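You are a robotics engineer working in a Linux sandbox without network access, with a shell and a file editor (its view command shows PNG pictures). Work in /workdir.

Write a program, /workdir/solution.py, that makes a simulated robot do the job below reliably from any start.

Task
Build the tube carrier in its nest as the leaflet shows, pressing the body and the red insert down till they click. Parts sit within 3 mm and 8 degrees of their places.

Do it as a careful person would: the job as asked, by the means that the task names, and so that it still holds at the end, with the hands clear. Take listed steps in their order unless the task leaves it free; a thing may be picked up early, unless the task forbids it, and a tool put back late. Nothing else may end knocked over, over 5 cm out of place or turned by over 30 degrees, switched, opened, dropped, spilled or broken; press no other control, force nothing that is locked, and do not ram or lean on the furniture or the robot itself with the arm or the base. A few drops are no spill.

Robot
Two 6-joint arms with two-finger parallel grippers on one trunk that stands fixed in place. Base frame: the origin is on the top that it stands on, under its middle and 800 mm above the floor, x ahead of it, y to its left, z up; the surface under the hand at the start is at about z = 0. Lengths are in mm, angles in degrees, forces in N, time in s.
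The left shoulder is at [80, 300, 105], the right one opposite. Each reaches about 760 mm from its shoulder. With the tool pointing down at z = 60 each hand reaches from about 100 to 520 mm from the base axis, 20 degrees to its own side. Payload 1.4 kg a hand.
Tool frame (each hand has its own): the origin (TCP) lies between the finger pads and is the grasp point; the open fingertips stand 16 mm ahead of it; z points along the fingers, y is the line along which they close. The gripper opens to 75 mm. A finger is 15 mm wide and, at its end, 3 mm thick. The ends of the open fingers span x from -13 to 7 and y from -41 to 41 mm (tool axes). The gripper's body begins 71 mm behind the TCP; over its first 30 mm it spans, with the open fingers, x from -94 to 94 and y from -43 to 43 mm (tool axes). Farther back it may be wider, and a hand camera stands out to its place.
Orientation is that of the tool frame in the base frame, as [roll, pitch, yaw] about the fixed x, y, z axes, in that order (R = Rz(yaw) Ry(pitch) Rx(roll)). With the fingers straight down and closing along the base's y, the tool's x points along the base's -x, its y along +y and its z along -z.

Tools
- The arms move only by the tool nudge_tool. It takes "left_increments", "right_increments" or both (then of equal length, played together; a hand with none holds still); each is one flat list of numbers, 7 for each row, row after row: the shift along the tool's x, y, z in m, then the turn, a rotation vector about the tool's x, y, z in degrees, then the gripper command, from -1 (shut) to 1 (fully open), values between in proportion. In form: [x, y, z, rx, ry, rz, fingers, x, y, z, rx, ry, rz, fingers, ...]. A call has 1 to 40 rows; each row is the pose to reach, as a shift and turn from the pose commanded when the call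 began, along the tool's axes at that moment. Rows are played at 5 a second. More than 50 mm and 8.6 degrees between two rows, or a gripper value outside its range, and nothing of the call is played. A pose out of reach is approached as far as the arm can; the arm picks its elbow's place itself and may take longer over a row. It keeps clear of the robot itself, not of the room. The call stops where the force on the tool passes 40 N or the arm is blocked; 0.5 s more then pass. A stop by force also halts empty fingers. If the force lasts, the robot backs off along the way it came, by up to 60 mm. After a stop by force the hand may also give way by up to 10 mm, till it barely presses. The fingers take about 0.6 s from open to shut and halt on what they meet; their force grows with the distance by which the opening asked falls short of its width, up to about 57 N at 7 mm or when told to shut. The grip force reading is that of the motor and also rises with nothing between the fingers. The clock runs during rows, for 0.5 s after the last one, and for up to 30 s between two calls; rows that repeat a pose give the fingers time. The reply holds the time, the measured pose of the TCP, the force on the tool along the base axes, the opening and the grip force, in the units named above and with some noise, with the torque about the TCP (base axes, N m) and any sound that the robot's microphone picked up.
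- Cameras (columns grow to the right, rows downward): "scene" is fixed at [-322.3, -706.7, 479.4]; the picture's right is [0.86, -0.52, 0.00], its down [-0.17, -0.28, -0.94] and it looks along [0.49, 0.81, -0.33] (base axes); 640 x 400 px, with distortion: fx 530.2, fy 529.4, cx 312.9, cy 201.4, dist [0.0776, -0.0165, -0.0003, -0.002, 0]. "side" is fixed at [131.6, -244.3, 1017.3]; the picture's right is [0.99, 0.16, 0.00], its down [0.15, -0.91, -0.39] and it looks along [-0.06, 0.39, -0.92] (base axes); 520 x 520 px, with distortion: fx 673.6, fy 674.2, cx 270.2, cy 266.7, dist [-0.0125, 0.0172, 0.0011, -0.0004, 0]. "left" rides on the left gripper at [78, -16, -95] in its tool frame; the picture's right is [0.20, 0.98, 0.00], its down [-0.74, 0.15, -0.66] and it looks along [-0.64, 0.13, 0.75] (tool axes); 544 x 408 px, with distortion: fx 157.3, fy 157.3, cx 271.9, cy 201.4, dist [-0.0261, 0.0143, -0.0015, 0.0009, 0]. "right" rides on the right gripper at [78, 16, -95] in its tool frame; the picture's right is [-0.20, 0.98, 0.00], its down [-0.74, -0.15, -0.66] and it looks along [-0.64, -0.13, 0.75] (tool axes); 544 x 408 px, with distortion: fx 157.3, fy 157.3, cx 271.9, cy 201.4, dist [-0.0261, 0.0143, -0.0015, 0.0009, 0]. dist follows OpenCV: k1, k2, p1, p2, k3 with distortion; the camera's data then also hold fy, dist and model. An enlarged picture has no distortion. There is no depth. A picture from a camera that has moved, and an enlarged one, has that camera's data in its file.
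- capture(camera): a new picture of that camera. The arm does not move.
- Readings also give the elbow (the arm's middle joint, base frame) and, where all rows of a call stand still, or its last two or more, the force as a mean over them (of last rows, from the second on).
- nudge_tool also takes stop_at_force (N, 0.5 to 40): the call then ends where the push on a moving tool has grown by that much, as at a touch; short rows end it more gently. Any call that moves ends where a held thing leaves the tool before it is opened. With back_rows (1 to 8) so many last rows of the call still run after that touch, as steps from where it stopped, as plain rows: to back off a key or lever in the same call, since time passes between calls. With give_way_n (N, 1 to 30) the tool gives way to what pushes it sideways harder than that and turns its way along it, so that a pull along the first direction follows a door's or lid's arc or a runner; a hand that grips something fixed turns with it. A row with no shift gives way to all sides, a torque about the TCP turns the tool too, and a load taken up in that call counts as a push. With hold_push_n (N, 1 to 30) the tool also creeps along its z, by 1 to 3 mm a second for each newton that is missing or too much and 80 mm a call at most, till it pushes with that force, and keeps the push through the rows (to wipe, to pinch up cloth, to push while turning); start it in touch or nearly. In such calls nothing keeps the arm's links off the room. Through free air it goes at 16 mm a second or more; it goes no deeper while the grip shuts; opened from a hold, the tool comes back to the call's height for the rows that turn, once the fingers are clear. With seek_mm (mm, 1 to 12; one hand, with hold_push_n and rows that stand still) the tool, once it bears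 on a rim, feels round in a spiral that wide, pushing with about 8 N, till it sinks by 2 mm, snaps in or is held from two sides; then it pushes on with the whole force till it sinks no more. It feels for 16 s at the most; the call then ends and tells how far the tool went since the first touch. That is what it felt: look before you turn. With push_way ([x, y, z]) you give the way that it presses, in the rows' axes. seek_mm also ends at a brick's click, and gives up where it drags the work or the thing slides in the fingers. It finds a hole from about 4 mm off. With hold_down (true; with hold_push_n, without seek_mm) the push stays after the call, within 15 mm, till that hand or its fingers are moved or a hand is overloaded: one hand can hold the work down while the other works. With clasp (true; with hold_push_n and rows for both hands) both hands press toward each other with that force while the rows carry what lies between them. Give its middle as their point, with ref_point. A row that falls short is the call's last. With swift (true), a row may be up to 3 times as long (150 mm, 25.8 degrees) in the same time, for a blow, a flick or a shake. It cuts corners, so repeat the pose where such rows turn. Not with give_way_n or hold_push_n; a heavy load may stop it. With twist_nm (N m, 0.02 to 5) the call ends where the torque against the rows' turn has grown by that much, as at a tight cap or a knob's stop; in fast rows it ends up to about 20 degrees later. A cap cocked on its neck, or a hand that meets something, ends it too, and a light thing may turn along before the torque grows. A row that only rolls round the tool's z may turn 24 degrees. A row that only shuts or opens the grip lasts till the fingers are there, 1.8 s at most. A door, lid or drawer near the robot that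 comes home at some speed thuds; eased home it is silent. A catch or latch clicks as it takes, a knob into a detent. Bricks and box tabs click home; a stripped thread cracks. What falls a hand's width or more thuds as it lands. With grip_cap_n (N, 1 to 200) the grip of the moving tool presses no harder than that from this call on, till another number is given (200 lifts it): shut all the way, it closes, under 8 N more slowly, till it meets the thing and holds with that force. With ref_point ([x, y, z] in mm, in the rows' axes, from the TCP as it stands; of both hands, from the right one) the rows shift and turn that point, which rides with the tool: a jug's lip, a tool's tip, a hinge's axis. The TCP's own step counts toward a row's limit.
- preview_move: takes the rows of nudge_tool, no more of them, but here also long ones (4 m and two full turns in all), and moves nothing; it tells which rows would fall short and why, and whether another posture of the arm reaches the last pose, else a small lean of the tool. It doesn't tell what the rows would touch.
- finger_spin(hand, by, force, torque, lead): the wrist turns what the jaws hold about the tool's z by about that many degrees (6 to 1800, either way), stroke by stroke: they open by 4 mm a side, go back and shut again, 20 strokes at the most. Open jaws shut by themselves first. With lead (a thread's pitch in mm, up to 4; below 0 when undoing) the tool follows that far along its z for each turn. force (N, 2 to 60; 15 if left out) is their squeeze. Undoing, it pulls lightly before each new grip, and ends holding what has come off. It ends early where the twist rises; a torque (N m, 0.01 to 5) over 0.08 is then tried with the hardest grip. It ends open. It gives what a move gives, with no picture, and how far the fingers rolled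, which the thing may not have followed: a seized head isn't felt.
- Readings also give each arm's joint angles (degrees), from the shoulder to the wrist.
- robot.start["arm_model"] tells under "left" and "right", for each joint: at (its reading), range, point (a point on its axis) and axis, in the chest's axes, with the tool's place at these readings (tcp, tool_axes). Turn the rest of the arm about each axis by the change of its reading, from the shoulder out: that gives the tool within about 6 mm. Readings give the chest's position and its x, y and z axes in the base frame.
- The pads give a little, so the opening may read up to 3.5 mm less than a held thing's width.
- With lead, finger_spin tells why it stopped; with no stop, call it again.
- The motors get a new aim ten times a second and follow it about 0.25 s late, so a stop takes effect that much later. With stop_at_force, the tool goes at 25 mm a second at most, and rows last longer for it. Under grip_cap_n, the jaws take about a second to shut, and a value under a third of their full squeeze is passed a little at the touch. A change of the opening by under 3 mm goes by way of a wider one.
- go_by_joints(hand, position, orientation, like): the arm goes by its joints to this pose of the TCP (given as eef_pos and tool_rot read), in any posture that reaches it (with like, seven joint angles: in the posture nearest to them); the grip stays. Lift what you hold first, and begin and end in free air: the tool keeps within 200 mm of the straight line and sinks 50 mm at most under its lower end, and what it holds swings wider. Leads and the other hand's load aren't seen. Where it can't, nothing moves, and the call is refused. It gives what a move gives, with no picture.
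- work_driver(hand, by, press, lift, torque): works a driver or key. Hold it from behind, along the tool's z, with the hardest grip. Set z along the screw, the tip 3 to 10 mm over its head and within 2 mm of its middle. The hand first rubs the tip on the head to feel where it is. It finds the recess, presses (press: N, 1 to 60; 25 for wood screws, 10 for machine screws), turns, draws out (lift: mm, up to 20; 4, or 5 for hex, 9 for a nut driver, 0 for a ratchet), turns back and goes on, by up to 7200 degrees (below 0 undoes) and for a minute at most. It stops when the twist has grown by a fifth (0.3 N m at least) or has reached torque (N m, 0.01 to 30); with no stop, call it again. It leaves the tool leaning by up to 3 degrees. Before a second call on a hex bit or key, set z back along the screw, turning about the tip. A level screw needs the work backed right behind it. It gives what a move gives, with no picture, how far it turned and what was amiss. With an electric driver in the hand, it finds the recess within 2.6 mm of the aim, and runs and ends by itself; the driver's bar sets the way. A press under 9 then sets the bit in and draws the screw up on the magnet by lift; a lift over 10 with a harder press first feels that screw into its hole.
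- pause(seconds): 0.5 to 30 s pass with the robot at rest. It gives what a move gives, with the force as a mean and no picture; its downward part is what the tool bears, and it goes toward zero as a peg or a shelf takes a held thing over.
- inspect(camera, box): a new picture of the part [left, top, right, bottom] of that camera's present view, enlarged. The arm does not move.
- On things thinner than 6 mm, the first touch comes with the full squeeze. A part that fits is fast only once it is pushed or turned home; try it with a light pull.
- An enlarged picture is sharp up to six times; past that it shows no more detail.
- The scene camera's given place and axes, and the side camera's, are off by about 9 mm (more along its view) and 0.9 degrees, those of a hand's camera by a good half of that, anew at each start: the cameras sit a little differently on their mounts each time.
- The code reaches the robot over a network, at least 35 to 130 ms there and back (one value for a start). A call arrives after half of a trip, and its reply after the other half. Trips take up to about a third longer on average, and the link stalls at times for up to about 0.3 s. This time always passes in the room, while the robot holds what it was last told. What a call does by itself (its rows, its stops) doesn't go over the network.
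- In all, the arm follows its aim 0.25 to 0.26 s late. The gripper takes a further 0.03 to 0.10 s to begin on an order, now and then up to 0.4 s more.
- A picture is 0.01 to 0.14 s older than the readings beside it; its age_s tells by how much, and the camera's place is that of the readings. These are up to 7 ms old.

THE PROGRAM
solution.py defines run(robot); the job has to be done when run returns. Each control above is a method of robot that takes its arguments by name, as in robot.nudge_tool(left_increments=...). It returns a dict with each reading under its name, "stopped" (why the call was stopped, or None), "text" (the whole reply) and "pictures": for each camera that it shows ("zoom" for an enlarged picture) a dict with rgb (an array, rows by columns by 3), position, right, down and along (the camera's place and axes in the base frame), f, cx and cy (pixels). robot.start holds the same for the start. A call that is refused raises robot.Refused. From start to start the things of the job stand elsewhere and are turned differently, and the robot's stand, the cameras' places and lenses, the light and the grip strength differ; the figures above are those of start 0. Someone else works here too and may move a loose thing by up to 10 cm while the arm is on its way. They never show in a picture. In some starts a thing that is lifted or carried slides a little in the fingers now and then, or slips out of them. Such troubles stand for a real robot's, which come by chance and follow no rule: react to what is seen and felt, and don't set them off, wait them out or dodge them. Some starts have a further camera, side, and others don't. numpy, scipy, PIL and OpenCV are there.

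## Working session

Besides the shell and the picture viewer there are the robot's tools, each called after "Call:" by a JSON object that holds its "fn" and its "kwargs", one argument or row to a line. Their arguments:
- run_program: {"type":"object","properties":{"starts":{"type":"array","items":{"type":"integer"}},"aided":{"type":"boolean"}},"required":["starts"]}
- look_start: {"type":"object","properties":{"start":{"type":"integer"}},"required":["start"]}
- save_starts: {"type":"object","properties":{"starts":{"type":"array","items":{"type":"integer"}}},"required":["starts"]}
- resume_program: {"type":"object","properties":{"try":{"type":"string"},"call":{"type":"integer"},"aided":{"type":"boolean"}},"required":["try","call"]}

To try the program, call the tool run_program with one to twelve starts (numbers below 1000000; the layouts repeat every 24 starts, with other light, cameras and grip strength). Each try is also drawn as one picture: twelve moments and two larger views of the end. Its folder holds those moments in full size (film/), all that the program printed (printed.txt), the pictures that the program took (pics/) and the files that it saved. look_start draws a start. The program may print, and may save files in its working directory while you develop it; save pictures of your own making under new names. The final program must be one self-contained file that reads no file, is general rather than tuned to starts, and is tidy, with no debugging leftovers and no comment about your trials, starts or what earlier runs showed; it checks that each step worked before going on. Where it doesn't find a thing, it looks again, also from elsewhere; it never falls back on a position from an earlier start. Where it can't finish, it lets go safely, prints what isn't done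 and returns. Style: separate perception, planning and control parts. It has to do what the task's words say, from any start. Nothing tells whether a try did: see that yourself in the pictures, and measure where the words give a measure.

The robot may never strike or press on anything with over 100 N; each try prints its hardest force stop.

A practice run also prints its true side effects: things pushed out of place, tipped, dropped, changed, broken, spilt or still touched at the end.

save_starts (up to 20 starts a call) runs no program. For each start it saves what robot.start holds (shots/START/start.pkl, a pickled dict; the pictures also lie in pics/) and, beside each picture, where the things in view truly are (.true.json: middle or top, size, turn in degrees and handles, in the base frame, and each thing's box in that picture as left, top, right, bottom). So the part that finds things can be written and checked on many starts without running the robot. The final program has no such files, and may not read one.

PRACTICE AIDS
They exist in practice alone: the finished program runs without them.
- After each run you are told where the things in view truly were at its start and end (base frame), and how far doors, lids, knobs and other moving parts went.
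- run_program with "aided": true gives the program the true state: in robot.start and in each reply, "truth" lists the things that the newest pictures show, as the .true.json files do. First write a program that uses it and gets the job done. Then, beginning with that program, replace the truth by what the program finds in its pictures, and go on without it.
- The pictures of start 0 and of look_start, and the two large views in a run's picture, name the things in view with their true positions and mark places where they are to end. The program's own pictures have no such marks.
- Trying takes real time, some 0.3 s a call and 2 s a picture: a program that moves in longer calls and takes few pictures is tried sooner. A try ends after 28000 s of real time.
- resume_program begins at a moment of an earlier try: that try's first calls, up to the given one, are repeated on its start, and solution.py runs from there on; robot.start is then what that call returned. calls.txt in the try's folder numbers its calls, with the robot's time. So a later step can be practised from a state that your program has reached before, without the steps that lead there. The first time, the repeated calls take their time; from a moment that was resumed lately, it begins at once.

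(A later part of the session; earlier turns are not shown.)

```bash
cd /workdir; cat src/a_base.py src/b_shapes.py src/c_fit.py
```

```text
"""Builds the tube carrier in its nest: foot, brass ring, blue capsule, body, red insert.

The arm's readings are only good to some millimetres and degrees, so every fine move is steered by the hand
camera: the outlines of the fingers and of the turned parts are fitted to enlarged pictures, and the hand is
moved by the difference that it sees. Lengths are in mm, angles in degrees, forces in N.
"""
from dataclasses import dataclass, replace

import cv2
import numpy as np
from numpy.lib.stride_tricks import sliding_window_view
from scipy.ndimage import gaussian_filter1d, maximum_filter
from scipy.spatial import KDTree
from scipy.spatial.transform import Rotation


# ======================================================================================================
# Geometry
# ======================================================================================================

X, Y, Z = np.eye(3)


def unit(v):
    return v / np.maximum(np.linalg.norm(v, axis=-1, keepdims=True), 1e-12)


def turn(axis, angle):
    return Rotation.from_rotvec(np.asarray(axis, float) * angle, degrees=True).as_matrix()


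def rotation_vector(matrix):
    return Rotation.from_matrix(matrix).as_rotvec(degrees=True)


def angle_between(a, b):
    return float(np.degrees(np.arccos(np.clip(unit(a) @ unit(b), -1, 1))))


def lean(start, end):
    """The shortest rotation that takes one direction to another."""
    return turn(unit(np.cross(start, end + 1e-9 * X)), angle_between(start, end))


def wrap(angle):
    return (angle + 180) % 360 - 180


def level_distance(a, b):
    return float(np.hypot(a[0] - b[0], a[1] - b[1]))


def polar(radius, azimuth, z=0.0):
    return np.array([radius * np.cos(np.radians(azimuth)), radius * np.sin(np.radians(azimuth)), z])


class Pose:
    """A place p and axes R (as columns)."""

    def __init__(self, p=(0, 0, 0), R=None):
        self.p = np.array(p, float)
        self.R = np.eye(3) if R is None else Rotation.from_matrix(R).as_matrix()

    @property
    def axis(self):
        return self.R[:, 2]

    def __matmul__(self, other):
        return Pose(self.outer(other.p), self.R @ other.R)

    def inverse(self):
        return Pose(-self.p @ self.R, self.R.T)

    def outer(self, points):
        return np.asarray(points, float) @ self.R.T + self.p

    def inner(self, points):
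        return (np.asarray(points, float) - self.p) @ self.R

    def shifted(self, shift):
        return Pose(self.p + shift, self.R)

    def toward(self, other, share):
        twist = rotation_vector(other.R @ self.R.T)
        return Pose(self.p + share * (other.p - self.p), turn(twist, share) @ self.R)

    def gap(self, other):
        """Distance and angle to another pose."""
        return np.linalg.norm(other.p - self.p), np.linalg.norm(rotation_vector(other.R @ self.R.T))


def upward(pose):
    """The way up from a part: along its axis if it stands on either end, else plumb."""
    return pose.axis * np.sign(pose.axis[2]) if abs(pose.axis[2]) > 0.9 else Z


def off_line(offset, direction):
    return float(np.linalg.norm(np.cross(offset, unit(direction))))


class Failure(Exception):
    """A step that cannot be completed."""


# ======================================================================================================
# Shapes of the parts and of the fingers
# ======================================================================================================

class Turned:
    """A solid of revolution. Its section is a list of (radius, height over its underside), anticlockwise. Its tint
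    weighs the logarithms of red, green and blue so that it stands out from grey in light and shade alike."""

    def __init__(self, name, section, tint=None, reversible=False):
        self.name, self.section, self.tint, self.reversible = name, np.array(section, float), tint, reversible
        self.radius, self.height = self.section.max(axis=0)

    def end_radius(self, top):
        r, z = self.section.T
        return r[np.abs(z - top * self.height) < 5].max()

    def restings(self):
        """The directions that its axis may have after a fall: on either end, aslant, or on its side."""
        slope = (self.end_radius(True) - self.end_radius(False)) / self.height
        standing = [Z] + [polar(0.35, azimuth, 1) for azimuth in range(0, 360, 45)]
        lying = [polar(1, azimuth, slope) for azimuth in range(0, 180 if self.reversible else 360, 15)]
        return unit(np.array(standing + lying + ([] if self.reversible else [-axis for axis in standing])))

    def contains(self, points):
        squares, z = points[..., 0] ** 2 + points[..., 1] ** 2, points[..., 2]
        close = (squares < self.radius ** 2) & (z > 0) & (z < self.height)
        r, z, inside = np.sqrt(squares[close]), z[close], False
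        for (r0, z0), (r1, z1) in zip(self.section, np.roll(self.section, -1, axis=0)):
            if z0 != z1:
                inside ^= ((z0 > z) != (z1 > z)) & (r < r0 + (z - z0) * (r1 - r0) / (z1 - z0) - 1e-3)
        close[close] = inside
        return close

    def edges(self, eye):
        """Points and tangents of its rims, and of its flanks' silhouettes as seen from the eye."""
        points, tangents = [], []
        eye_radius, eye_azimuth = np.hypot(eye[0], eye[1]), np.degrees(np.arctan2(eye[1], eye[0]))
        for (r, z), (r_next, z_next) in zip(self.section, np.roll(self.section, -1, axis=0)):
            if r == 0:
                continue
            angles = np.linspace(0, 2 * np.pi, int(30 + 4 * r), endpoint=False)
            radial = np.column_stack([np.cos(angles), np.sin(angles), 0 * angles])
            points.append(r * radial + z * Z)
            tangents.append(np.cross(Z, radial))
            if r_next == r < eye_radius and z_next > z + 3:
                heights = np.arange(z + 0.5, z_next - 0.4, 0.8)[:, None]
                for side in (-1, 1):
                    points.append(polar(r, eye_azimuth + side * np.degrees(np.arccos(r / eye_radius))) + heights * Z)
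                    tangents.append(np.tile(Z, (len(heights), 1)))
        return np.concatenate(points), np.concatenate(tangents)


class Fingers:
    """Both fingers in the tool frame, at a given opening."""
    TIP = 16.0
    CORNERS = np.array([(-4.5, 0, TIP), (7, 0, TIP)])
    STROKES = (((7, 3.3, 13), (7, 7.04, -8), 20), ((7, 11.03, -20), (7, 16.04, -32), 10),
               ((6.7, 1.3, 15.7), (6.7, 2.0, 15.7), 4), ((5, 0.16, 15.5), (-3, 0.16, 15.5), 8),
               ((-5.47, 0.16, 14), (-17.9, 0.16, 0), 16))

    def __init__(self, opening):
        self.half, self.tint = opening / 2, None

    @staticmethod
    def section(back):
        """A finger's least x and its thickness, so far behind its tip."""
        return np.maximum(-4.5 - np.maximum(0.9 * back, 1.5 * back - 28), -94), 3.3 + np.maximum(0.18 * back, 0.42 * back - 6)

    def contains(self, points):
        x, depth, back = points[..., 0], np.abs(points[..., 1]) - self.half, self.TIP - points[..., 2]
        least_x, thickness = self.section(back)
        return (back > -0.4) & (depth > -0.2) & (depth < thickness) & (x < 7.5) & (x > least_x)

    def surface(self, side):
        """Points over both faces of one finger."""
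        points = []
        for back in (0, 6, 13, 21, 30, 40, 51, 63, 75, 87):
            least_x, thickness = self.section(back)
            for x in np.linspace(least_x, 7, 3 + back // 15):
                points += [(x, side * (self.half + depth), self.TIP - back) for depth in (0, min(thickness, 28))]
        return np.array(points)

    def edges(self, eye):
        points, tangents = [], []
        for side in (-1, 1):
            for start, end, count in self.STROKES:
                stroke = (np.linspace(start, end, count) + self.half * Y) * (1, side, 1)
                points.append(stroke)
                tangents.append(np.tile(unit(stroke[-1] - stroke[0]), (count, 1)))
        return np.concatenate(points), np.concatenate(tangents)


SHAPES = {shape.name: shape for shape in (
    Turned('trunk', [(0, 0), (50, 0), (50, 45), (0, 45)]),
    Turned('nest', [(20.15, 0), (26.55, 0), (26.55, 5.6), (20.15, 6)]),
    Turned('foot', [(0, 1.7), (18.5, 1.7), (18.5, 5), (16.5, 5), (16.5, 9.5), (18.5, 9.5), (18.5, 12.2),
                    (16.5, 12.2), (16.5, 14.7), (18.5, 14.7), (18.5, 17), (13.45, 17), (12.45, 9), (0, 9)]),
    Turned('ring', [(6.55, 0), (11, 0), (11.85, 0.8), (11.85, 11.1), (11, 12), (7.5, 12)], tint=(0.6, 0.2, -0.8)),
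    Turned('capsule', [(0, 0), (5.05, 0), (5.9, 0.9), (5.9, 11.1), (5.05, 12), (0, 12)], tint=(-0.7, 0, 0.7), reversible=True),
    Turned('body', [(13, 0), (16.2, 0), (16.2, 27.5), (14.65, 29), (10.8, 29), (9.8, 8.5), (0, 8.5), (0, 4.5), (12.4, 4.5)]),
    Turned('insert', [(6.9, 0), (8.2, 0), (9.2, 1), (9.2, 20), (13.2, 20), (13.2, 27.4), (12.6, 28), (10.25, 28), (6.9, 23)],
           tint=(0.8, -0.5, -0.3)))}
NEST_PLATE = 6.0
ORDER = ('foot', 'ring', 'capsule', 'body', 'insert')


@dataclass(frozen=True)
class Fit:
    """How a part goes in. Heights count from the nest's plate."""
    host: str           # what it goes into or onto
    seat: float         # the height of its underside at the end
    mouth: float        # the height at which its underside has to be in line
    rim: float          # the height at which the fingertips would meet the host
    play: float         # how far it can sit off the host's axis
    grip_depth: float   # how far down its side the fingers reach
    catch: float = 0    # how far over its seat it rests on its catch

    @property
    def clicks(self):
        return self.catch > 0


FITS = {'foot': Fit('nest', 0, 6, 6, 1.7, 8.5),
        'ring': Fit('foot', 9, 17, 17, 1.4, 6),
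        'capsule': Fit('ring', 9, 21, 21, 0.8, 6),
        'body': Fit('foot', 17, 21, 17, 0.3, 14, catch=4),
        'insert': Fit('body', 26, 46, 46, 0.3, 5.5, catch=1.5)}


# ======================================================================================================
# Perception: fitting outlines to pictures
# ======================================================================================================

class View:
    """A picture without distortion, and the pose of its camera (axes: right, down, along)."""

    def __init__(self, picture, pose):
        self.pose = pose
        self.focal = picture['f']
        self.centre = np.array([picture['cx'], picture['cy']])
        rgb = picture['rgb']
        self.size = np.array(rgb.shape[1::-1])
        self.clear = np.ones(rgb.shape[:2], np.uint8)
        if picture.get('dist') is not None:
            ideal = camera_matrix({**picture, 'fy': self.focal})
            maps = cv2.initUndistortRectifyMap(camera_matrix(picture), np.array(picture['dist'], float), None, ideal,
                                               rgb.shape[1::-1], cv2.CV_32FC1)
            rgb = cv2.remap(rgb, *maps, cv2.INTER_CUBIC, borderMode=cv2.BORDER_REPLICATE)
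            self.clear = self.shows(np.dstack(maps)).astype(np.uint8)
        self.rgb, self.fields = rgb.astype(np.float32), {}

    def coarse_edges(self, tint):
        """The edge field at half the picture's size. The edges of a tint, if one is given, count most."""
        if tint not in self.fields:
            small = np.log(cv2.pyrDown(self.rgb) + 20)
            field = edge_field(small, 0.8, 0.024)
            if tint:
                field = 0.3 * field + 0.7 * edge_field(small @ np.float32(tint), 0.6, 0.06)
            self.fields[tint] = field * self.clear[::2, ::2]
        return self.fields[tint]

    def project(self, points):
        local = self.pose.inner(points)
        return local[..., :2] / np.maximum(local[..., 2:], 1) * self.focal + self.centre

    def slopes(self, points):
        """How each point's pixel moves with the point (n x 2 x 3)."""
        local = self.pose.inner(points)
        rows = self.pose.R.T
        return self.focal * (rows[:2] - (local[:, :2] / local[:, 2:])[:, :, None] * rows[2]) / local[:, 2, None, None]

    def normals(self, points, tangents):
        return unit(np.einsum('nij,nj->ni', self.slopes(points), tangents))[:, ::-1] * (1, -1)

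    def cover(self, points):
        """Notes that the hull of these points hides what lies behind it."""
        cv2.fillConvexPoly(self.clear, cv2.convexHull(self.project(points).astype(np.int32)), 0)

    def discount(self, points):
        """Notes that the edges at these points are spoken for."""
        for column, row in self.project(points).round():
            cv2.circle(self.clear, (int(column), int(row)), 3, 0, -1)
        self.fields = {}

    def shows(self, pixels):
        inside = np.all((pixels > 3) & (pixels < self.size - 4), axis=-1)
        column, row = np.moveaxis(np.clip(pixels, 0, self.size - 1).astype(int), -1, 0)
        return inside & (self.clear[row, column] > 0)

    def colours(self, pixels):
        pixels = pixels.astype(np.float32)
        return cv2.remap(self.rgb, pixels[..., 0], pixels[..., 1], cv2.INTER_LINEAR, borderMode=cv2.BORDER_REPLICATE)


def camera_matrix(picture):
    return np.array([[picture['f'], 0, picture['cx']], [0, picture.get('fy', picture['f']), picture['cy']], [0, 0, 1]])


@dataclass
class Solid:
    """A shape at a pose. The slack is how far it may be from there, along its own axes (mm) and in lean (degrees)."""
    shape: object
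    pose: Pose
    slack: tuple = (10, 10, 10)
    lean_slack: float = 5.0
    support: float = 0.0
    evidence: float = 0.0

    @classmethod
    def about(cls, shape, middle, axis=Z, **options):
        return cls(shape, Pose(middle - shape.height / 2 * axis, lean(Z, axis)), **options)

    @property
    def middle(self):
        return self.pose.outer(self.shape.height / 2 * Z)

    @property
    def extent(self):
        """How far it extends from its middle: sideways, and up or down."""
        tilt = np.radians(angle_between(self.pose.axis, upward(self.pose)))
        along, radius = self.shape.height / 2, self.shape.radius
        return np.hypot(radius, along * np.sin(tilt)), along * abs(np.cos(tilt)) + radius * np.sin(tilt)

    @property
    def footing(self):
        """The point under its middle on which it rests."""
        return self.middle - self.extent[1] * upward(self.pose)

    def outline(self, view, others=()):
        """Points and tangents of the edges that neither itself nor the other solids hide."""
        points, tangents = self.shape.edges(self.pose.inner(view.pose.p))
        points, tangents = self.pose.outer(points), tangents @ self.pose.R.T
        if isinstance(self.shape, Turned):
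            steps = np.r_[np.geomspace(0.4, 8, 14), np.arange(9.5, 110, 1.5)].astype(np.float32)
            for solid in (self, *others):
                starts = solid.pose.inner(points).T.astype(np.float32)
                ways = (unit(view.pose.p - points) @ solid.pose.R).T.astype(np.float32)
                rays = starts[..., None] + ways[..., None] * steps[:40 if solid is self else None]
                seen = ~solid.shape.contains(np.moveaxis(rays, 0, -1)).any(axis=1)
                points, tangents = points[seen], tangents[seen]
        return points, tangents


def moved(solids, motion):
    return [replace(solid, pose=motion @ solid.pose) for solid in solids]


def support(solids):
    return np.mean([solid.support for solid in solids])


def edge_field(logarithms, blur, faint):
    """Edge directions as doubled-angle vectors, of length near 1 at clear edges and near 0 elsewhere."""
    smooth = cv2.GaussianBlur(logarithms, (0, 0), blur)
    gx, gy = (np.atleast_3d(cv2.Sobel(smooth, cv2.CV_32F, *order) / 8) for order in ((1, 0), (0, 1)))
    xx, yy, xy = (gx * gx).sum(axis=2), (gy * gy).sum(axis=2), (gx * gy).sum(axis=2)
    return np.array([xx - yy, 2 * xy]) / (xx + yy + faint ** 2)


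def distinctness(pixels, width):
    """Weights that are low where several edges of an outline crowd together within a width in pixels."""
    pairs = KDTree(pixels).query_pairs(3 * width, output_type='ndarray')
    nearness = np.exp(-0.5 * ((pixels[pairs[:, 0]] - pixels[pairs[:, 1]]) ** 2).sum(axis=1) / width ** 2)
    crowd = 1 + np.bincount(pairs.ravel(), np.repeat(nearness, 2), len(pixels))
    return np.minimum(1, (2 / crowd) ** 2)


def match_outline(windows, pixels, normals, weights):
    """How well an outline agrees with the edge field, for all shifts within the field's windows."""
    u, v = np.round(pixels).astype(int).T
    inside = (u >= 0) & (u < windows.shape[2]) & (v >= 0) & (v < windows.shape[1])
    nx, ny = normals.T
    shares = (np.array([nx * nx - ny * ny, 2 * nx * ny]) * weights / weights.sum())[:, inside]
    return np.tensordot(shares.astype(np.float32), windows[:, v[inside], u[inside]])


def search(view, solids, across, along, others=()):
    """Moves the solids together to where their outline fits best, within so many mm across and along the view."""
    outlines = [solid.outline(view, [s for s in (*solids, *others) if s is not solid]) for solid in solids]
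    points, tangents = (np.concatenate(part) for part in zip(*outlines))
    if len(points) < 20:
        return solids
    middle = points.mean(axis=0)
    ray, depth = unit(middle - view.pose.p), view.pose.inner(middle)[2]
    weights = distinctness(view.project(points), view.focal / depth)
    keep = slice(None, None, 1 + len(points) // 300)
    points, tangents, weights = points[keep], tangents[keep], weights[keep]
    span = int(np.ceil(across * view.focal / depth / 2))
    field = np.pad(view.coarse_edges(solids[0].shape.tint), ((0,), (2 * span,), (2 * span,)))
    windows = sliding_window_view(field, (2 * span + 1,) * 2, axis=(1, 2))
    best, best_shift = -np.inf, None
    for offset in np.linspace(-along, along, 1 + 2 * int(np.ceil(along / depth / 0.025))):
        tried = points + offset * ray
        score = match_outline(windows, view.project(tried) / 2 + span, view.normals(tried, tangents), weights)
        row, column = np.unravel_index(score.argmax(), score.shape)
        if score.max() > best:
            step = 2 * view.pose.inner(middle + offset * ray)[2] / view.focal
            best, best_shift = score.max(), offset * ray + view.pose.R @ (column - span, row - span, 0) * step
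    return moved(solids, Pose(best_shift))


def find_edges(view, pixels, normals, reach):
    """For each pixel: the offset along its normal to the likeliest edge near it, and how clear that edge is (0..1)."""
    steps = np.arange(-reach - 3, reach + 3.01, 0.5)
    across = pixels[:, None] + steps[:, None] * normals[:, None]
    along = normals[:, None, ::-1] * (1, -1)
    profile = sum(view.colours(across + side * along) for side in (-1.5, 0, 1.5)) / 3
    slope = 2 * np.linalg.norm(gaussian_filter1d(profile, 1.4, axis=1, order=1), axis=2)
    before, here, after = slope[:, :-2], slope[:, 1:-1], slope[:, 2:]
    peak = (here > before) & (here >= after)
    offset = steps[1:-1] + np.where(peak, 0.25 * (after - before) / np.maximum(2 * here - after - before, 1e-6), 0)
    clarity = here ** 2 / (here ** 2 + 25)
    merit = np.where(peak, clarity * np.exp(-2 * (offset / reach) ** 2), 0)
    pick = np.arange(len(pixels)), merit.argmax(axis=1)
    return offset[pick], np.where((merit[pick] > 0.05) & view.shows(pixels), clarity[pick], 0)


def skew(v):
    return np.cross(np.eye(3), v)


def refine(view, solids, others=(), anchor=None):
    """Fits the solids' poses to the edges in the picture. Each is tied by its slack to the one before it, and the
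    first to the anchor or to where it is. Their support is the share of their visible outline that lies on an edge."""
    fitted = [replace(solid, support=0.0, evidence=0.0) for solid in solids]
    ties = [anchor or solids[0].pose] + [a.pose.inverse() @ b.pose for a, b in zip(solids, solids[1:])]
    outlines = []
    for round_, reach in enumerate((6, 5, 4, 3, 3, 2, 2, 2)):
        if round_ % 4 == 0:
            outlines = []
            for solid in fitted:
                points, tangents = solid.outline(view, [s for s in (*fitted, *others) if s is not solid])
                weights = distinctness(view.project(points), view.focal / view.pose.inner(solid.pose.p)[2])
                outlines.append((solid.pose.inner(points), tangents @ solid.pose.R, weights))
        rows, misses = [], []
        for i, (solid, (points, tangents, weights)) in enumerate(zip(fitted, outlines)):
            own = slice(6 * i, 6 * i + 6)
            if len(points):
                points = solid.pose.outer(points)
                normals = view.normals(points, tangents @ solid.pose.R.T)
                offsets, clarity = find_edges(view, view.project(points), normals, reach)
                pull = np.einsum('ni,nij->nj', normals, view.slopes(points))
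                weight = np.sqrt(clarity * weights) / (1 + (offsets / (0.3 * reach)) ** 2)
                row = np.zeros((len(points), 6 * len(solids)))
                row[:, own] = np.hstack([pull, np.radians(np.cross(points - solid.pose.p, pull))])
                rows.append(row * weight[:, None])
                misses.append(offsets * weight)
                solid.support = float(np.average(clarity * (np.abs(offsets) < 1), weights=weights))
                solid.evidence = (solid.support - 0.45) * weights.sum()
            home = fitted[i - 1].pose @ ties[i] if i else ties[0]
            row = np.zeros((6, 6 * len(solids)))
            row[:, own] = np.eye(6)
            if i:
                row[:, 6 * i - 6:6 * i] = -np.eye(6)
                row[:3, 6 * i - 3:6 * i] = np.radians(skew(home.p - fitted[i - 1].pose.p))
            scale = np.kron(np.eye(2), home.R.T) / np.r_[solid.slack, [solid.lean_slack] * 3][:, None]
            rows.append(scale @ row)
            misses.append(scale @ np.r_[home.p - solid.pose.p, rotation_vector(home.R @ solid.pose.R.T)])
        step = np.linalg.lstsq(np.vstack(rows), np.concatenate(misses), rcond=None)[0].reshape(-1, 6)
        for solid, move in zip(fitted, step):
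            solid.pose = Pose(solid.pose.p + move[:3], turn(move[3:], 1) @ solid.pose.R)
    return fitted


def best_fit(view, solids, across, along, others=()):
    """Finds solids that belong together, fits them anew from several depths and leans, and keeps the best fit."""
    first = refine(view, search(view, solids, across, along, others), others)
    if not 0.3 < support(first) < 0.85:
        return first
    found = moved(solids, first[0].pose @ solids[0].pose.inverse())
    top = found[-1].pose.outer(found[-1].shape.height * Z)
    starts = [moved(found, Pose(depth * unit(top - view.pose.p))) for depth in (-3, -1.5, 1.5, 3)]
    for azimuth in (0, 90, 180, 270):
        leaning = Pose(top, turn(polar(1, azimuth), min(3, solids[0].lean_slack))) @ Pose(-top)
        starts.append(search(view, moved(found, leaning), 2, 8, others))
    return max([first] + [refine(view, start, others) for start in starts], key=support)


def best_resting(view, shape, middle, doubt, others):
    """Tries a part in all the ways in which it may rest near a point, and keeps the one that explains most edges."""
    def attempt(middle, axis, across, along):
        guess = Solid.about(shape, middle, axis, slack=(8, 8, 8), lean_slack=8)
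        return refine(view, search(view, search(view, [guess], across, along, others), 3, along, others), others)[0]

    def likeliest(solids):
        return sorted(solids, key=lambda solid: -solid.evidence)

    fits = likeliest(attempt(middle, axis, doubt, 14) for axis in shape.restings())[:3]
    for fit in fits[:2]:
        axes = [fit.pose.R @ polar(np.sin(np.radians(7)), azimuth, 1) for azimuth in range(0, 360, 90)] + [fit.pose.axis]
        fits += [attempt(fit.middle, unit(sign * axis), 4, 8) for axis in axes for sign in (1, -1)[:2 - shape.reversible]]
    return likeliest(best_fit(view, [fit], 3, 8, others)[0] for fit in likeliest(fits)[:2])[0]
```

```bash
cd /workdir; cat src/d_detect.py src/e_eye.py src/f_kin.py
```

```text
# ======================================================================================================
# Perception: finding things on the table
# ======================================================================================================

TABLE_CORNER, TABLE_SIZE = np.array([-130, -270]), (620, 940)
TOP_RIMS = {'nest': (20.15, 26.55), 'foot': (13.4, 18.5), 'ring': (7.2, 11.7), 'capsule': (5.7,), 'body': (11, 16),
            'insert': (7, 10.5, 13.3)}


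def plan_view(view, height, slant):
    """The picture's logarithm laid on a level plane at 1 mm a pixel, where that is seen with no more than a given
    slant, and the place of its first pixel."""
    x, y = np.meshgrid(*(np.arange(n, dtype=np.float32) + start for n, start in zip(TABLE_SIZE, TABLE_CORNER)))
    pixels = view.project(np.dstack([x, y, np.full_like(x, height)]))
    seen = view.shows(pixels) & (np.hypot(x - view.pose.p[0], y - view.pose.p[1]) < slant * (view.pose.p[2] - height))
    left, top, columns, rows = cv2.boundingRect(seen.astype(np.uint8))
    part = np.s_[top:top + rows + 1, left:left + columns + 1]
    return np.log(view.colours(pixels[part]) + 20), seen[part], TABLE_CORNER + (left, top)


def annulus(radius, width):
    """A soft ring of unit weight, and the doubled angle of its normal."""
    size = int(radius + 3 * width) + 1
    y, x = np.mgrid[-size:size + 1, -size:size + 1]
    ring = np.exp(-0.5 * ((np.hypot(x, y) - radius) / width) ** 2)
    return (ring / ring.sum()).astype(np.float32), (2 * np.arctan2(y, x)).astype(np.float32)


def roundness(field, radius, width):
    """For each pixel: how well the edges on a ring about it run along that ring."""
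    ring, angle = annulus(radius, width)
    return cv2.filter2D(field[0], -1, ring * np.cos(angle)) + cv2.filter2D(field[1], -1, ring * np.sin(angle))


def tint_contrast(plan, shape):
    """For each pixel: how much more of a part's tint there is within its radius than around it."""
    tint = plan @ np.float32(shape.tint)
    inside, around = (cv2.filter2D(tint, -1, annulus(radius, 1.5)[0]) for radius in (0.7 * shape.radius, shape.radius + 7))
    return inside - around


def peaks(score, least, spacing, corner, height):
    """The scores and points of a plan's local maxima, the highest first."""
    rows, columns = np.nonzero((score > least) & (score == maximum_filter(score, spacing)))
    found = [(float(score[row, column]), np.r_[corner + (column, row), height]) for row, column in zip(rows, columns)]
    return sorted(found, key=lambda peak: -peak[0])


@dataclass
class Hint:
    """A place in a wide picture that looks like the top of an upright thing."""
    name: str
    score: float
    base: np.ndarray

    @property
    def top(self):
        return self.base + SHAPES[self.name].height * Z


def hints_of(view, name):
    """Where the rims and the colour of a thing's top face show in a wide picture."""
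    shape, base = SHAPES[name], NEST_PLATE * (name == 'nest')
    plan, seen, corner = plan_view(view, base + shape.height, slant=1.6)
    field = edge_field(plan, 0.8, 0.02)
    score = np.max([np.mean([roundness(field, scale * radius, 0.8) for radius in TOP_RIMS[name]], axis=0)
                    for scale in (0.9, 0.95, 1, 1.05, 1.1)], axis=0)
    if shape.tint:
        score = 0.6 * score + np.clip(tint_contrast(plan, shape), -0.3, 0.4)
    return [Hint(name, *peak) for peak in peaks(score * seen, 0.5, 21, corner, base)]


def blobs_of(view, shape):
    """Points at which a wide picture shows something of a part's size and colour, however it may lie."""
    height, radius = 0.8 * shape.radius, np.hypot(shape.radius, 0.35 * shape.height)
    plan, seen, corner = plan_view(view, height, slant=1.4)
    score = roundness(edge_field(plan, 0.8, 0.02) * seen, radius, 0.15 * radius) * radius / 6
    if shape.tint:
        score = 0.4 * np.tanh(score) + np.tanh(1.5 * tint_contrast(plan, shape))
    return [point for _, point in peaks(score * seen, 0.8, 27, corner, height)]


def sightings(view):
    """The round things in a wide picture: for each, the hints at what it may be, the best one first."""
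    groups = []
    for hint in sorted((hint for name in TOP_RIMS for hint in hints_of(view, name)), key=lambda hint: -hint.score):
        for group in groups:
            if off_line(hint.top - group[0].top, hint.top - view.pose.p) < 0.8 * SHAPES[group[0].name].radius:
                group.append(hint)
                break
        else:
            groups.append([hint])
    return groups


@dataclass
class Leaflet:
    """The leaning leaflet, as an obstacle: the frame's y runs along its lower edge and x points behind it."""
    frame: Pose
    span: tuple
    WIDTH, HEIGHT, SLOPE = 420, 270, 0.505

    def distance(self, points):
        x, y, z = np.moveaxis(self.frame.inner(points), -1, 0)
        outside = np.stack([(self.SLOPE * z - x) / np.hypot(1, self.SLOPE), self.span[0] - y, y - self.span[1], z - self.HEIGHT])
        return np.linalg.norm(np.maximum(outside, 0), axis=0) + np.minimum(outside.max(axis=0), 0)

    def agrees_with(self, other, point):
        apart = self.frame.inner(point)[0] - other.frame.inner(point)[0]
        return abs(apart) < 45 and self.frame.gap(other.frame)[1] < 10


def find_leaflet(view, level=0.0):
    """The leaflet by its lower edge: the nearest long straight line across the table. What is hidden counts to it."""
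    plan, seen, corner = plan_view(view, level, slant=2.4)
    field = np.dstack([*edge_field(plan, 1.2, 0.015), seen]).astype(np.float32)
    offsets, steps = np.arange(190, 480), np.arange(-520, 420, 4)
    window, lines = Leaflet.WIDTH // 4, []
    for yaw in np.arange(-32, 32, 0.5):
        frame = Pose((0, 300, 0), turn(Z, yaw))
        warp = np.column_stack([4 * frame.R[:2, 1], frame.R[:2, 0], frame.outer((offsets[0], steps[0], 0))[:2] - corner])
        cos2, sin2, seen = cv2.split(cv2.warpAffine(field, warp, (len(steps), len(offsets)), flags=cv2.INTER_LINEAR | cv2.WARP_INVERSE_MAP))
        sums = np.cumsum(seen * (np.maximum(cos2 * np.cos(np.radians(2 * yaw)) + sin2 * np.sin(np.radians(2 * yaw)), 0) - 0.3), axis=1)
        sums = sums[:, window:] - sums[:, :-window]
        lines += [(sums[i].max(), yaw, offsets[i], sums[i]) for i in np.nonzero(sums.max(axis=1) > 10)[0]]
    if not lines:
        return None
    best, yaw, _, _ = max(lines, key=lambda line: line[0])
    score, _, offset, row = min((line for line in lines if line[1] == yaw and line[0] > 0.6 * best), key=lambda line: line[2])
    starts = steps[:-window][row > score - 2]
    return Leaflet(Pose((0, 300, level), turn(Z, yaw)) @ Pose(offset * X), (starts.min(), starts.max() + Leaflet.WIDTH))


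# ======================================================================================================
# Perception: a hand's camera, and what it has seen of the table
# ======================================================================================================

class Eye:
    """Takes pictures with one hand's camera and places them by that hand's read pose."""
    PALM = [(x, y, z) for x in (-94, 7) for y in (-45, 45) for z in (-62, -101)]

    def __init__(self, robot, arm):
        self.robot, self.arm = robot, arm
        self.lens = robot.start['pictures'][arm.side]
        given = Pose(self.lens['position'], np.transpose([self.lens[key] for key in ('right', 'down', 'along')]))
        self.nominal = self.mount = arm.pose.inverse() @ given
        self.trust = 0.0

    @property
    def pose(self):
        return self.arm.pose @ self.mount

    def fingers(self):
        return Solid(Fingers(self.arm.opening), self.arm.pose, (10, 10, 10), 0.3)

    def wide(self):
        side = self.arm.side
        view = View(self.robot.capture(camera=side)['pictures'][side], self.pose)
        fingers = Fingers(self.arm.opening)
        for block in (fingers.surface(-1), fingers.surface(1), self.PALM):
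            view.cover(self.arm.pose.outer(block))
        return view

    def zoom(self, solids, margin):
        """An enlarged picture of the solids, with so many mm around them."""
        points = np.concatenate([s.pose.outer(s.shape.edges(s.pose.inner(self.pose.p))[0]) for s in solids])
        local = self.pose.inner(points)
        pixels = cv2.projectPoints(local, np.zeros(3), np.zeros(3), camera_matrix(self.lens), np.array(self.lens['dist'], float))[0][:, 0]
        size = np.array(self.lens['rgb'].shape[1::-1])
        low, high = np.clip(pixels.min(axis=0), 0, size), np.clip(pixels.max(axis=0), 0, size)
        share = np.clip(((high - low + 2 * margin * self.lens['f'] / local[:, 2].mean()) / size).max(), 1 / 6, 0.9)
        corner = np.clip((low + high - share * size) / 2, 0, (1 - share) * size)
        box = [int(round(value)) for value in (*corner, *(corner + share * size))]
        return View(self.robot.inspect(camera=self.arm.side, box=box)['pictures']['zoom'], self.pose)

    def calibrate(self):
        """Finds where the camera truly sits, from the fingers' outline. It keeps the clearest of its tries."""
        if self.trust > 0.88:
            return
        view = self.zoom([self.fingers()], 16)
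        view.pose = self.arm.pose @ self.nominal
        fingers = refine(view, search(view, [self.fingers()], 18, 18))[0]
        if fingers.support > max(self.trust, 0.6):
            self.trust, self.mount = fingers.support, fingers.pose.inverse() @ view.pose

    def identify(self, hints):
        """The thing that an enlarged picture shows at a sighting, or None."""
        guesses = [Solid(SHAPES[hint.name], Pose(hint.base), (8, 8, 8), 4) for hint in hints]
        view = self.zoom(guesses, 12)
        likeliest = max((refine(view, search(view, [guess], 7, 22)) for guess in guesses), key=support)
        solid = best_fit(view, likeliest, 3, 8)[0]
        standing = abs(solid.pose.p[2]) < 25 and angle_between(solid.pose.axis, Z) < 12
        return solid if solid.support > 0.6 and standing else None

    def recognise(self, shape, middle, doubt, known):
        """The likeliest way in which a part rests near a point. The edges of known things, given as groups of solids,
        don't count for it."""
        view = self.zoom([Solid.about(shape, middle), *(solid for group in known for solid in group)], doubt + 8)
        others = [self.fingers()]
        for group in known:
            group = refine(view, search(view, group, 25, 20, others), others)
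            if support(group) > 0.55:
                others += group
                view.discount(np.concatenate([solid.outline(view, group)[0] for solid in group]))
        return best_resting(view, shape, middle, doubt, others)

    def look(self, solids, doubt, beside=()):
        """Fits solids that are within so many mm of where they are thought to be, and the part in the fingers."""
        view = self.zoom(solids + self.arm.load(), doubt + 4)
        if self.arm.held:
            self.arm.held = self.fit_held(view, solids)
        return solids and best_fit(view, solids, doubt, max(doubt, 6), [self.fingers(), *self.arm.load(), *beside])

    def fit_held(self, view, others):
        """The part in the fingers (tool frame). It is taken to have slid straight out unless more is plain to see."""
        known, others = self.arm.load()[0], [self.fingers(), *others]
        slid = replace(known, slack=(0.15, 0.15, 3), lean_slack=0.7)
        best = refine(view, search(view, [slid], 4, 0, others), others, anchor=known.pose)[0]
        if best.support < known.support - 0.05:
            free = best_fit(view, [replace(known, slack=(2, 2, 3), lean_slack=3)], 8, 4, others)[0]
            best = free if free.support > best.support + 0.06 else best
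        return replace(best, pose=self.arm.pose.inverse() @ best.pose)


class Bench:
    """What is known of the table: the nest with what is built in it, the loose parts and the obstacles."""
    NEAR = 125

    def __init__(self):
        self.seen = {}
        self.built = {}
        self.leaflet = None
        self.trunk = Solid(SHAPES['trunk'], Pose(), (10, 10, 4), 1)
        self.clutter = []
        self.upset = False      # whether loose parts may have fallen over

    def seat(self, name):
        """Where a part's underside is or belongs: on its host's axis, at its height over the nest's plate."""
        offset = self.built.get(name, self.built.get(FITS[name].host, (0, 0)))
        return self.seen['nest'].pose @ Pose((*offset, FITS[name].seat))

    def stack(self):
        """The nest and those parts in it that can be seen."""
        hidden = ('ring', 'capsule') if 'body' in self.built else ()
        return [replace(self.seen['nest'], slack=(5, 5, 5), lean_slack=2)] + [
            Solid(SHAPES[name], self.seat(name), (FITS[name].play, FITS[name].play, 0.05), 0.05)
            for name in self.built if name not in hidden]

    def measure_stack(self, eye, doubt):
        """Fits the stack to a new picture. Gives the fitted solids by name, or None if it isn't there."""
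        stack = eye.look(self.stack(), doubt)
        if support(stack) < 0.42:
            return None
        self.seen['nest'] = stack[0]
        for part in stack[1:]:
            fit = FITS[part.shape.name]
            host = np.array(self.built.get(fit.host, (0, 0)))
            offset = stack[0].pose.inner(part.pose.p)[:2] - host
            self.built[part.shape.name] = host + unit(offset) * min(np.linalg.norm(offset), fit.play)
        return {solid.shape.name: solid for solid in stack}

    def check_seat(self, eye, name):
        """Whether a part that has just gone into the nest is seen to sit in its place. If so, it counts as built."""
        fit = FITS[name]
        self.built[name] = self.seen['nest'].pose.inner(self.seat(name).p)[:2]
        stack = self.measure_stack(eye, 8)
        if not (stack and stack[name].support > 0.5 and
                np.linalg.norm(stack[fit.host].pose.inner(stack[name].pose.p)[:2]) < fit.play + 1.2):
            del self.built[name]
        return name in self.built

    def neighbours(self, point, within, apart):
        """The known things near a point, but for one, as groups of solids."""
        groups = [self.stack() if name == 'nest' else [solid] for name, solid in self.seen.items() if name != apart]
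        return [group for group in groups if level_distance(group[0].middle, point) < within]

    def measure_part(self, eye, name, doubt):
        """Fits a loose part to a new picture. Gives its pose; if it isn't there, forgets it and gives None."""
        part = self.seen.pop(name)
        beside = sum(self.neighbours(part.middle, 35, name), [])
        part = eye.look([replace(part, slack=(5, 5, 5), lean_slack=0.15 * part.shape.radius)], doubt, beside)[0]
        if part.support < 0.5:
            return None
        self.seen[name] = part
        return part.pose

    def recognise(self, eye, name, point, doubt):
        """Looks for a loose part near a point, however it may lie. Tells whether it is there."""
        self.seen.pop(name, None)
        part = eye.recognise(SHAPES[name], point, doubt, self.neighbours(point, 60, name))
        if part.support > 0.6 and -25 < part.footing[2] < FITS[name].mouth + 35:
            self.seen[name] = part
        return name in self.seen

    def is_open(self, point):
        """Whether a point lies on the open table."""
        return level_distance(point, self.trunk.pose.p) > 40 and (self.leaflet is None or self.leaflet.distance(point) > -12)

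    def is_vacant(self, point):
        """Whether a loose part could stand there."""
        return self.is_open(point) and not (self.built and level_distance(point, self.seen['nest'].pose.p) < 35)

    def note(self, solid):
        if solid.shape.name not in self.built and not (self.built and solid.shape.name == 'nest'):
            self.seen[solid.shape.name] = solid

    def look_for(self, eye, wanted, view):
        """Looks closely at all that may be one of the wanted things in a wide picture."""
        for hints in sightings(view):
            likely = [hint for hint in hints if hint.name in wanted and hint.name not in self.seen and hint.score > hints[0].score - 0.15]
            known = any(level_distance(solid.pose.p, hints[0].base) < 15 for solid in self.seen.values())
            if likely and not known and self.is_vacant(likely[0].base) and (solid := eye.identify(hints)):
                self.note(solid)

    def look_for_fallen(self, eye, name, view):
        """Looks closely at all that may be a fallen part in a wide picture, and at the nest if that is near."""
        shape = SHAPES[name]
        points = [point for point in blobs_of(view, shape)
                  if self.is_open(point) and (shape.tint or not self.neighbours(point, 12, name))][:4]
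        mouth = self.seat(name).outer((FITS[name].mouth - FITS[name].seat + shape.height / 4) * Z)
        if level_distance(mouth, view.pose.p) < self.NEAR and view.shows(view.project(mouth)):
            points.append(mouth)
        return any(self.recognise(eye, name, point, 15) for point in points)

    def refresh(self, eye, name):
        """Measures a loose part and all that stands near it anew, since the readings err differently from pose to pose."""
        view, place = eye.wide(), self.seen[name].footing

        def near(point):
            return level_distance(point, place) < self.NEAR and view.shows(view.project(point))

        if self.built and near(self.seen['nest'].pose.p):
            self.measure_stack(eye, 25)
        if self.upset:
            self.recognise(eye, name, self.seen[name].middle, 25)
        else:
            self.measure_part(eye, name, 25)
        if name not in self.seen:
            return
        place = self.seen[name].footing
        if near(self.trunk.pose.p + 40 * unit(place - self.trunk.pose.p)):
            trunk = Solid(SHAPES['trunk'], Pose(place[2] * Z, lean(Z, upward(self.seen[name].pose))), (10, 10, 3), 0.5)
            trunk = refine(view, search(view, [trunk], 30, 10, [eye.fingers()]), [eye.fingers()])[0]
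            self.trunk = trunk if trunk.support > 0.5 else self.trunk
        self.clutter = []
        for hints in reversed(sightings(view)):
            point = hints[0].base
            if near(point) and hints[0].score > 0.6 and self.is_vacant(point) and level_distance(point, place) > 20:
                solid = eye.identify(hints)
                if solid and solid.shape.name != name:
                    self.note(solid)
                elif hints[0].score > 0.8:
                    self.clutter.append(Solid(SHAPES[hints[0].name], Pose(point)))
        if self.leaflet and self.leaflet.distance(place) < self.NEAR:
            leaflet = find_leaflet(view, place[2])
            if leaflet and leaflet.agrees_with(self.leaflet, place):
                self.leaflet = Leaflet(leaflet.frame, self.leaflet.span)


# ======================================================================================================
# Planning: the arm's kinematics
# ======================================================================================================

class Kinematics:
    """One arm, from the robot's own description of it. All methods work on many postures at once."""

    def __init__(self, model, chest):
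        self.joints = [i for i, axis in enumerate(model['axis']) if np.any(axis)]
        self.home, self.range, points, axes = (np.array(model[key], float)[self.joints]
                                               for key in ('at', 'range', 'point', 'axis'))
        self.points, self.axes = chest.outer(points), unit(axes) @ chest.R.T
        self.tool = chest @ Pose(model['tcp'], np.transpose(model['tool_axes']))
        self.base = self.points[0] * (1, 1, 0)

    def forward(self, angles):
        """The tool's places and axes, and the joints' points and axes."""
        R, p = np.tile(np.eye(3), (len(angles), 1, 1)), np.zeros((len(angles), 3))
        points, axes = [], []
        for point, axis, angle in zip(self.points, self.axes, (angles - self.home).T):
            points.append(R @ point + p)
            axes.append(R @ axis)
            R = R @ turn(axis, angle[:, None])
            p = points[-1] - R @ point
        return R @ self.tool.p + p, R @ self.tool.R, np.stack(points, axis=1), np.stack(axes, axis=1)

    def inverse(self, poses, spare):
        """The elbow-up joint angles for tool poses, so many degrees short of the limits, and whether they get there."""
        p, R = np.array([pose.p for pose in poses]), np.array([pose.R for pose in poses])
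        azimuth = np.degrees(np.arctan2(p[:, 1] - self.base[1], p[:, 0] - self.base[0]))
        heading = np.degrees(np.arctan2(-R[:, 0, 1], R[:, 1, 1]))
        angles = np.tile([0.0, 10, 110, 60, 90, 0], (len(poses), 1))
        angles[:, 0], angles[:, 5] = azimuth * np.sign(self.axes[0, 2]), wrap(heading - azimuth) * np.sign(self.axes[5, 2])
        for _ in range(20):
            now_p, now_R, points, axes = self.forward(angles)
            miss = np.hstack([p - now_p, 200 * np.radians(rotation_vector(R @ now_R.transpose(0, 2, 1)))])
            if np.abs(miss).max() < 0.1:
                break
            slopes = np.concatenate([np.cross(axes, now_p[:, None] - points), 200 * axes], axis=2)
            step = np.linalg.solve(slopes @ slopes.transpose(0, 2, 1) + 25 * np.eye(6), slopes @ miss[..., None])[..., 0]
            step = np.degrees(step) * np.minimum(1, 0.45 / np.maximum(np.abs(step).max(axis=1, keepdims=True), 1e-9))
            angles = np.clip(angles + step, self.range[:, 0] + spare, self.range[:, 1] - spare)
        return angles, np.linalg.norm(miss, axis=1) < 0.5
```

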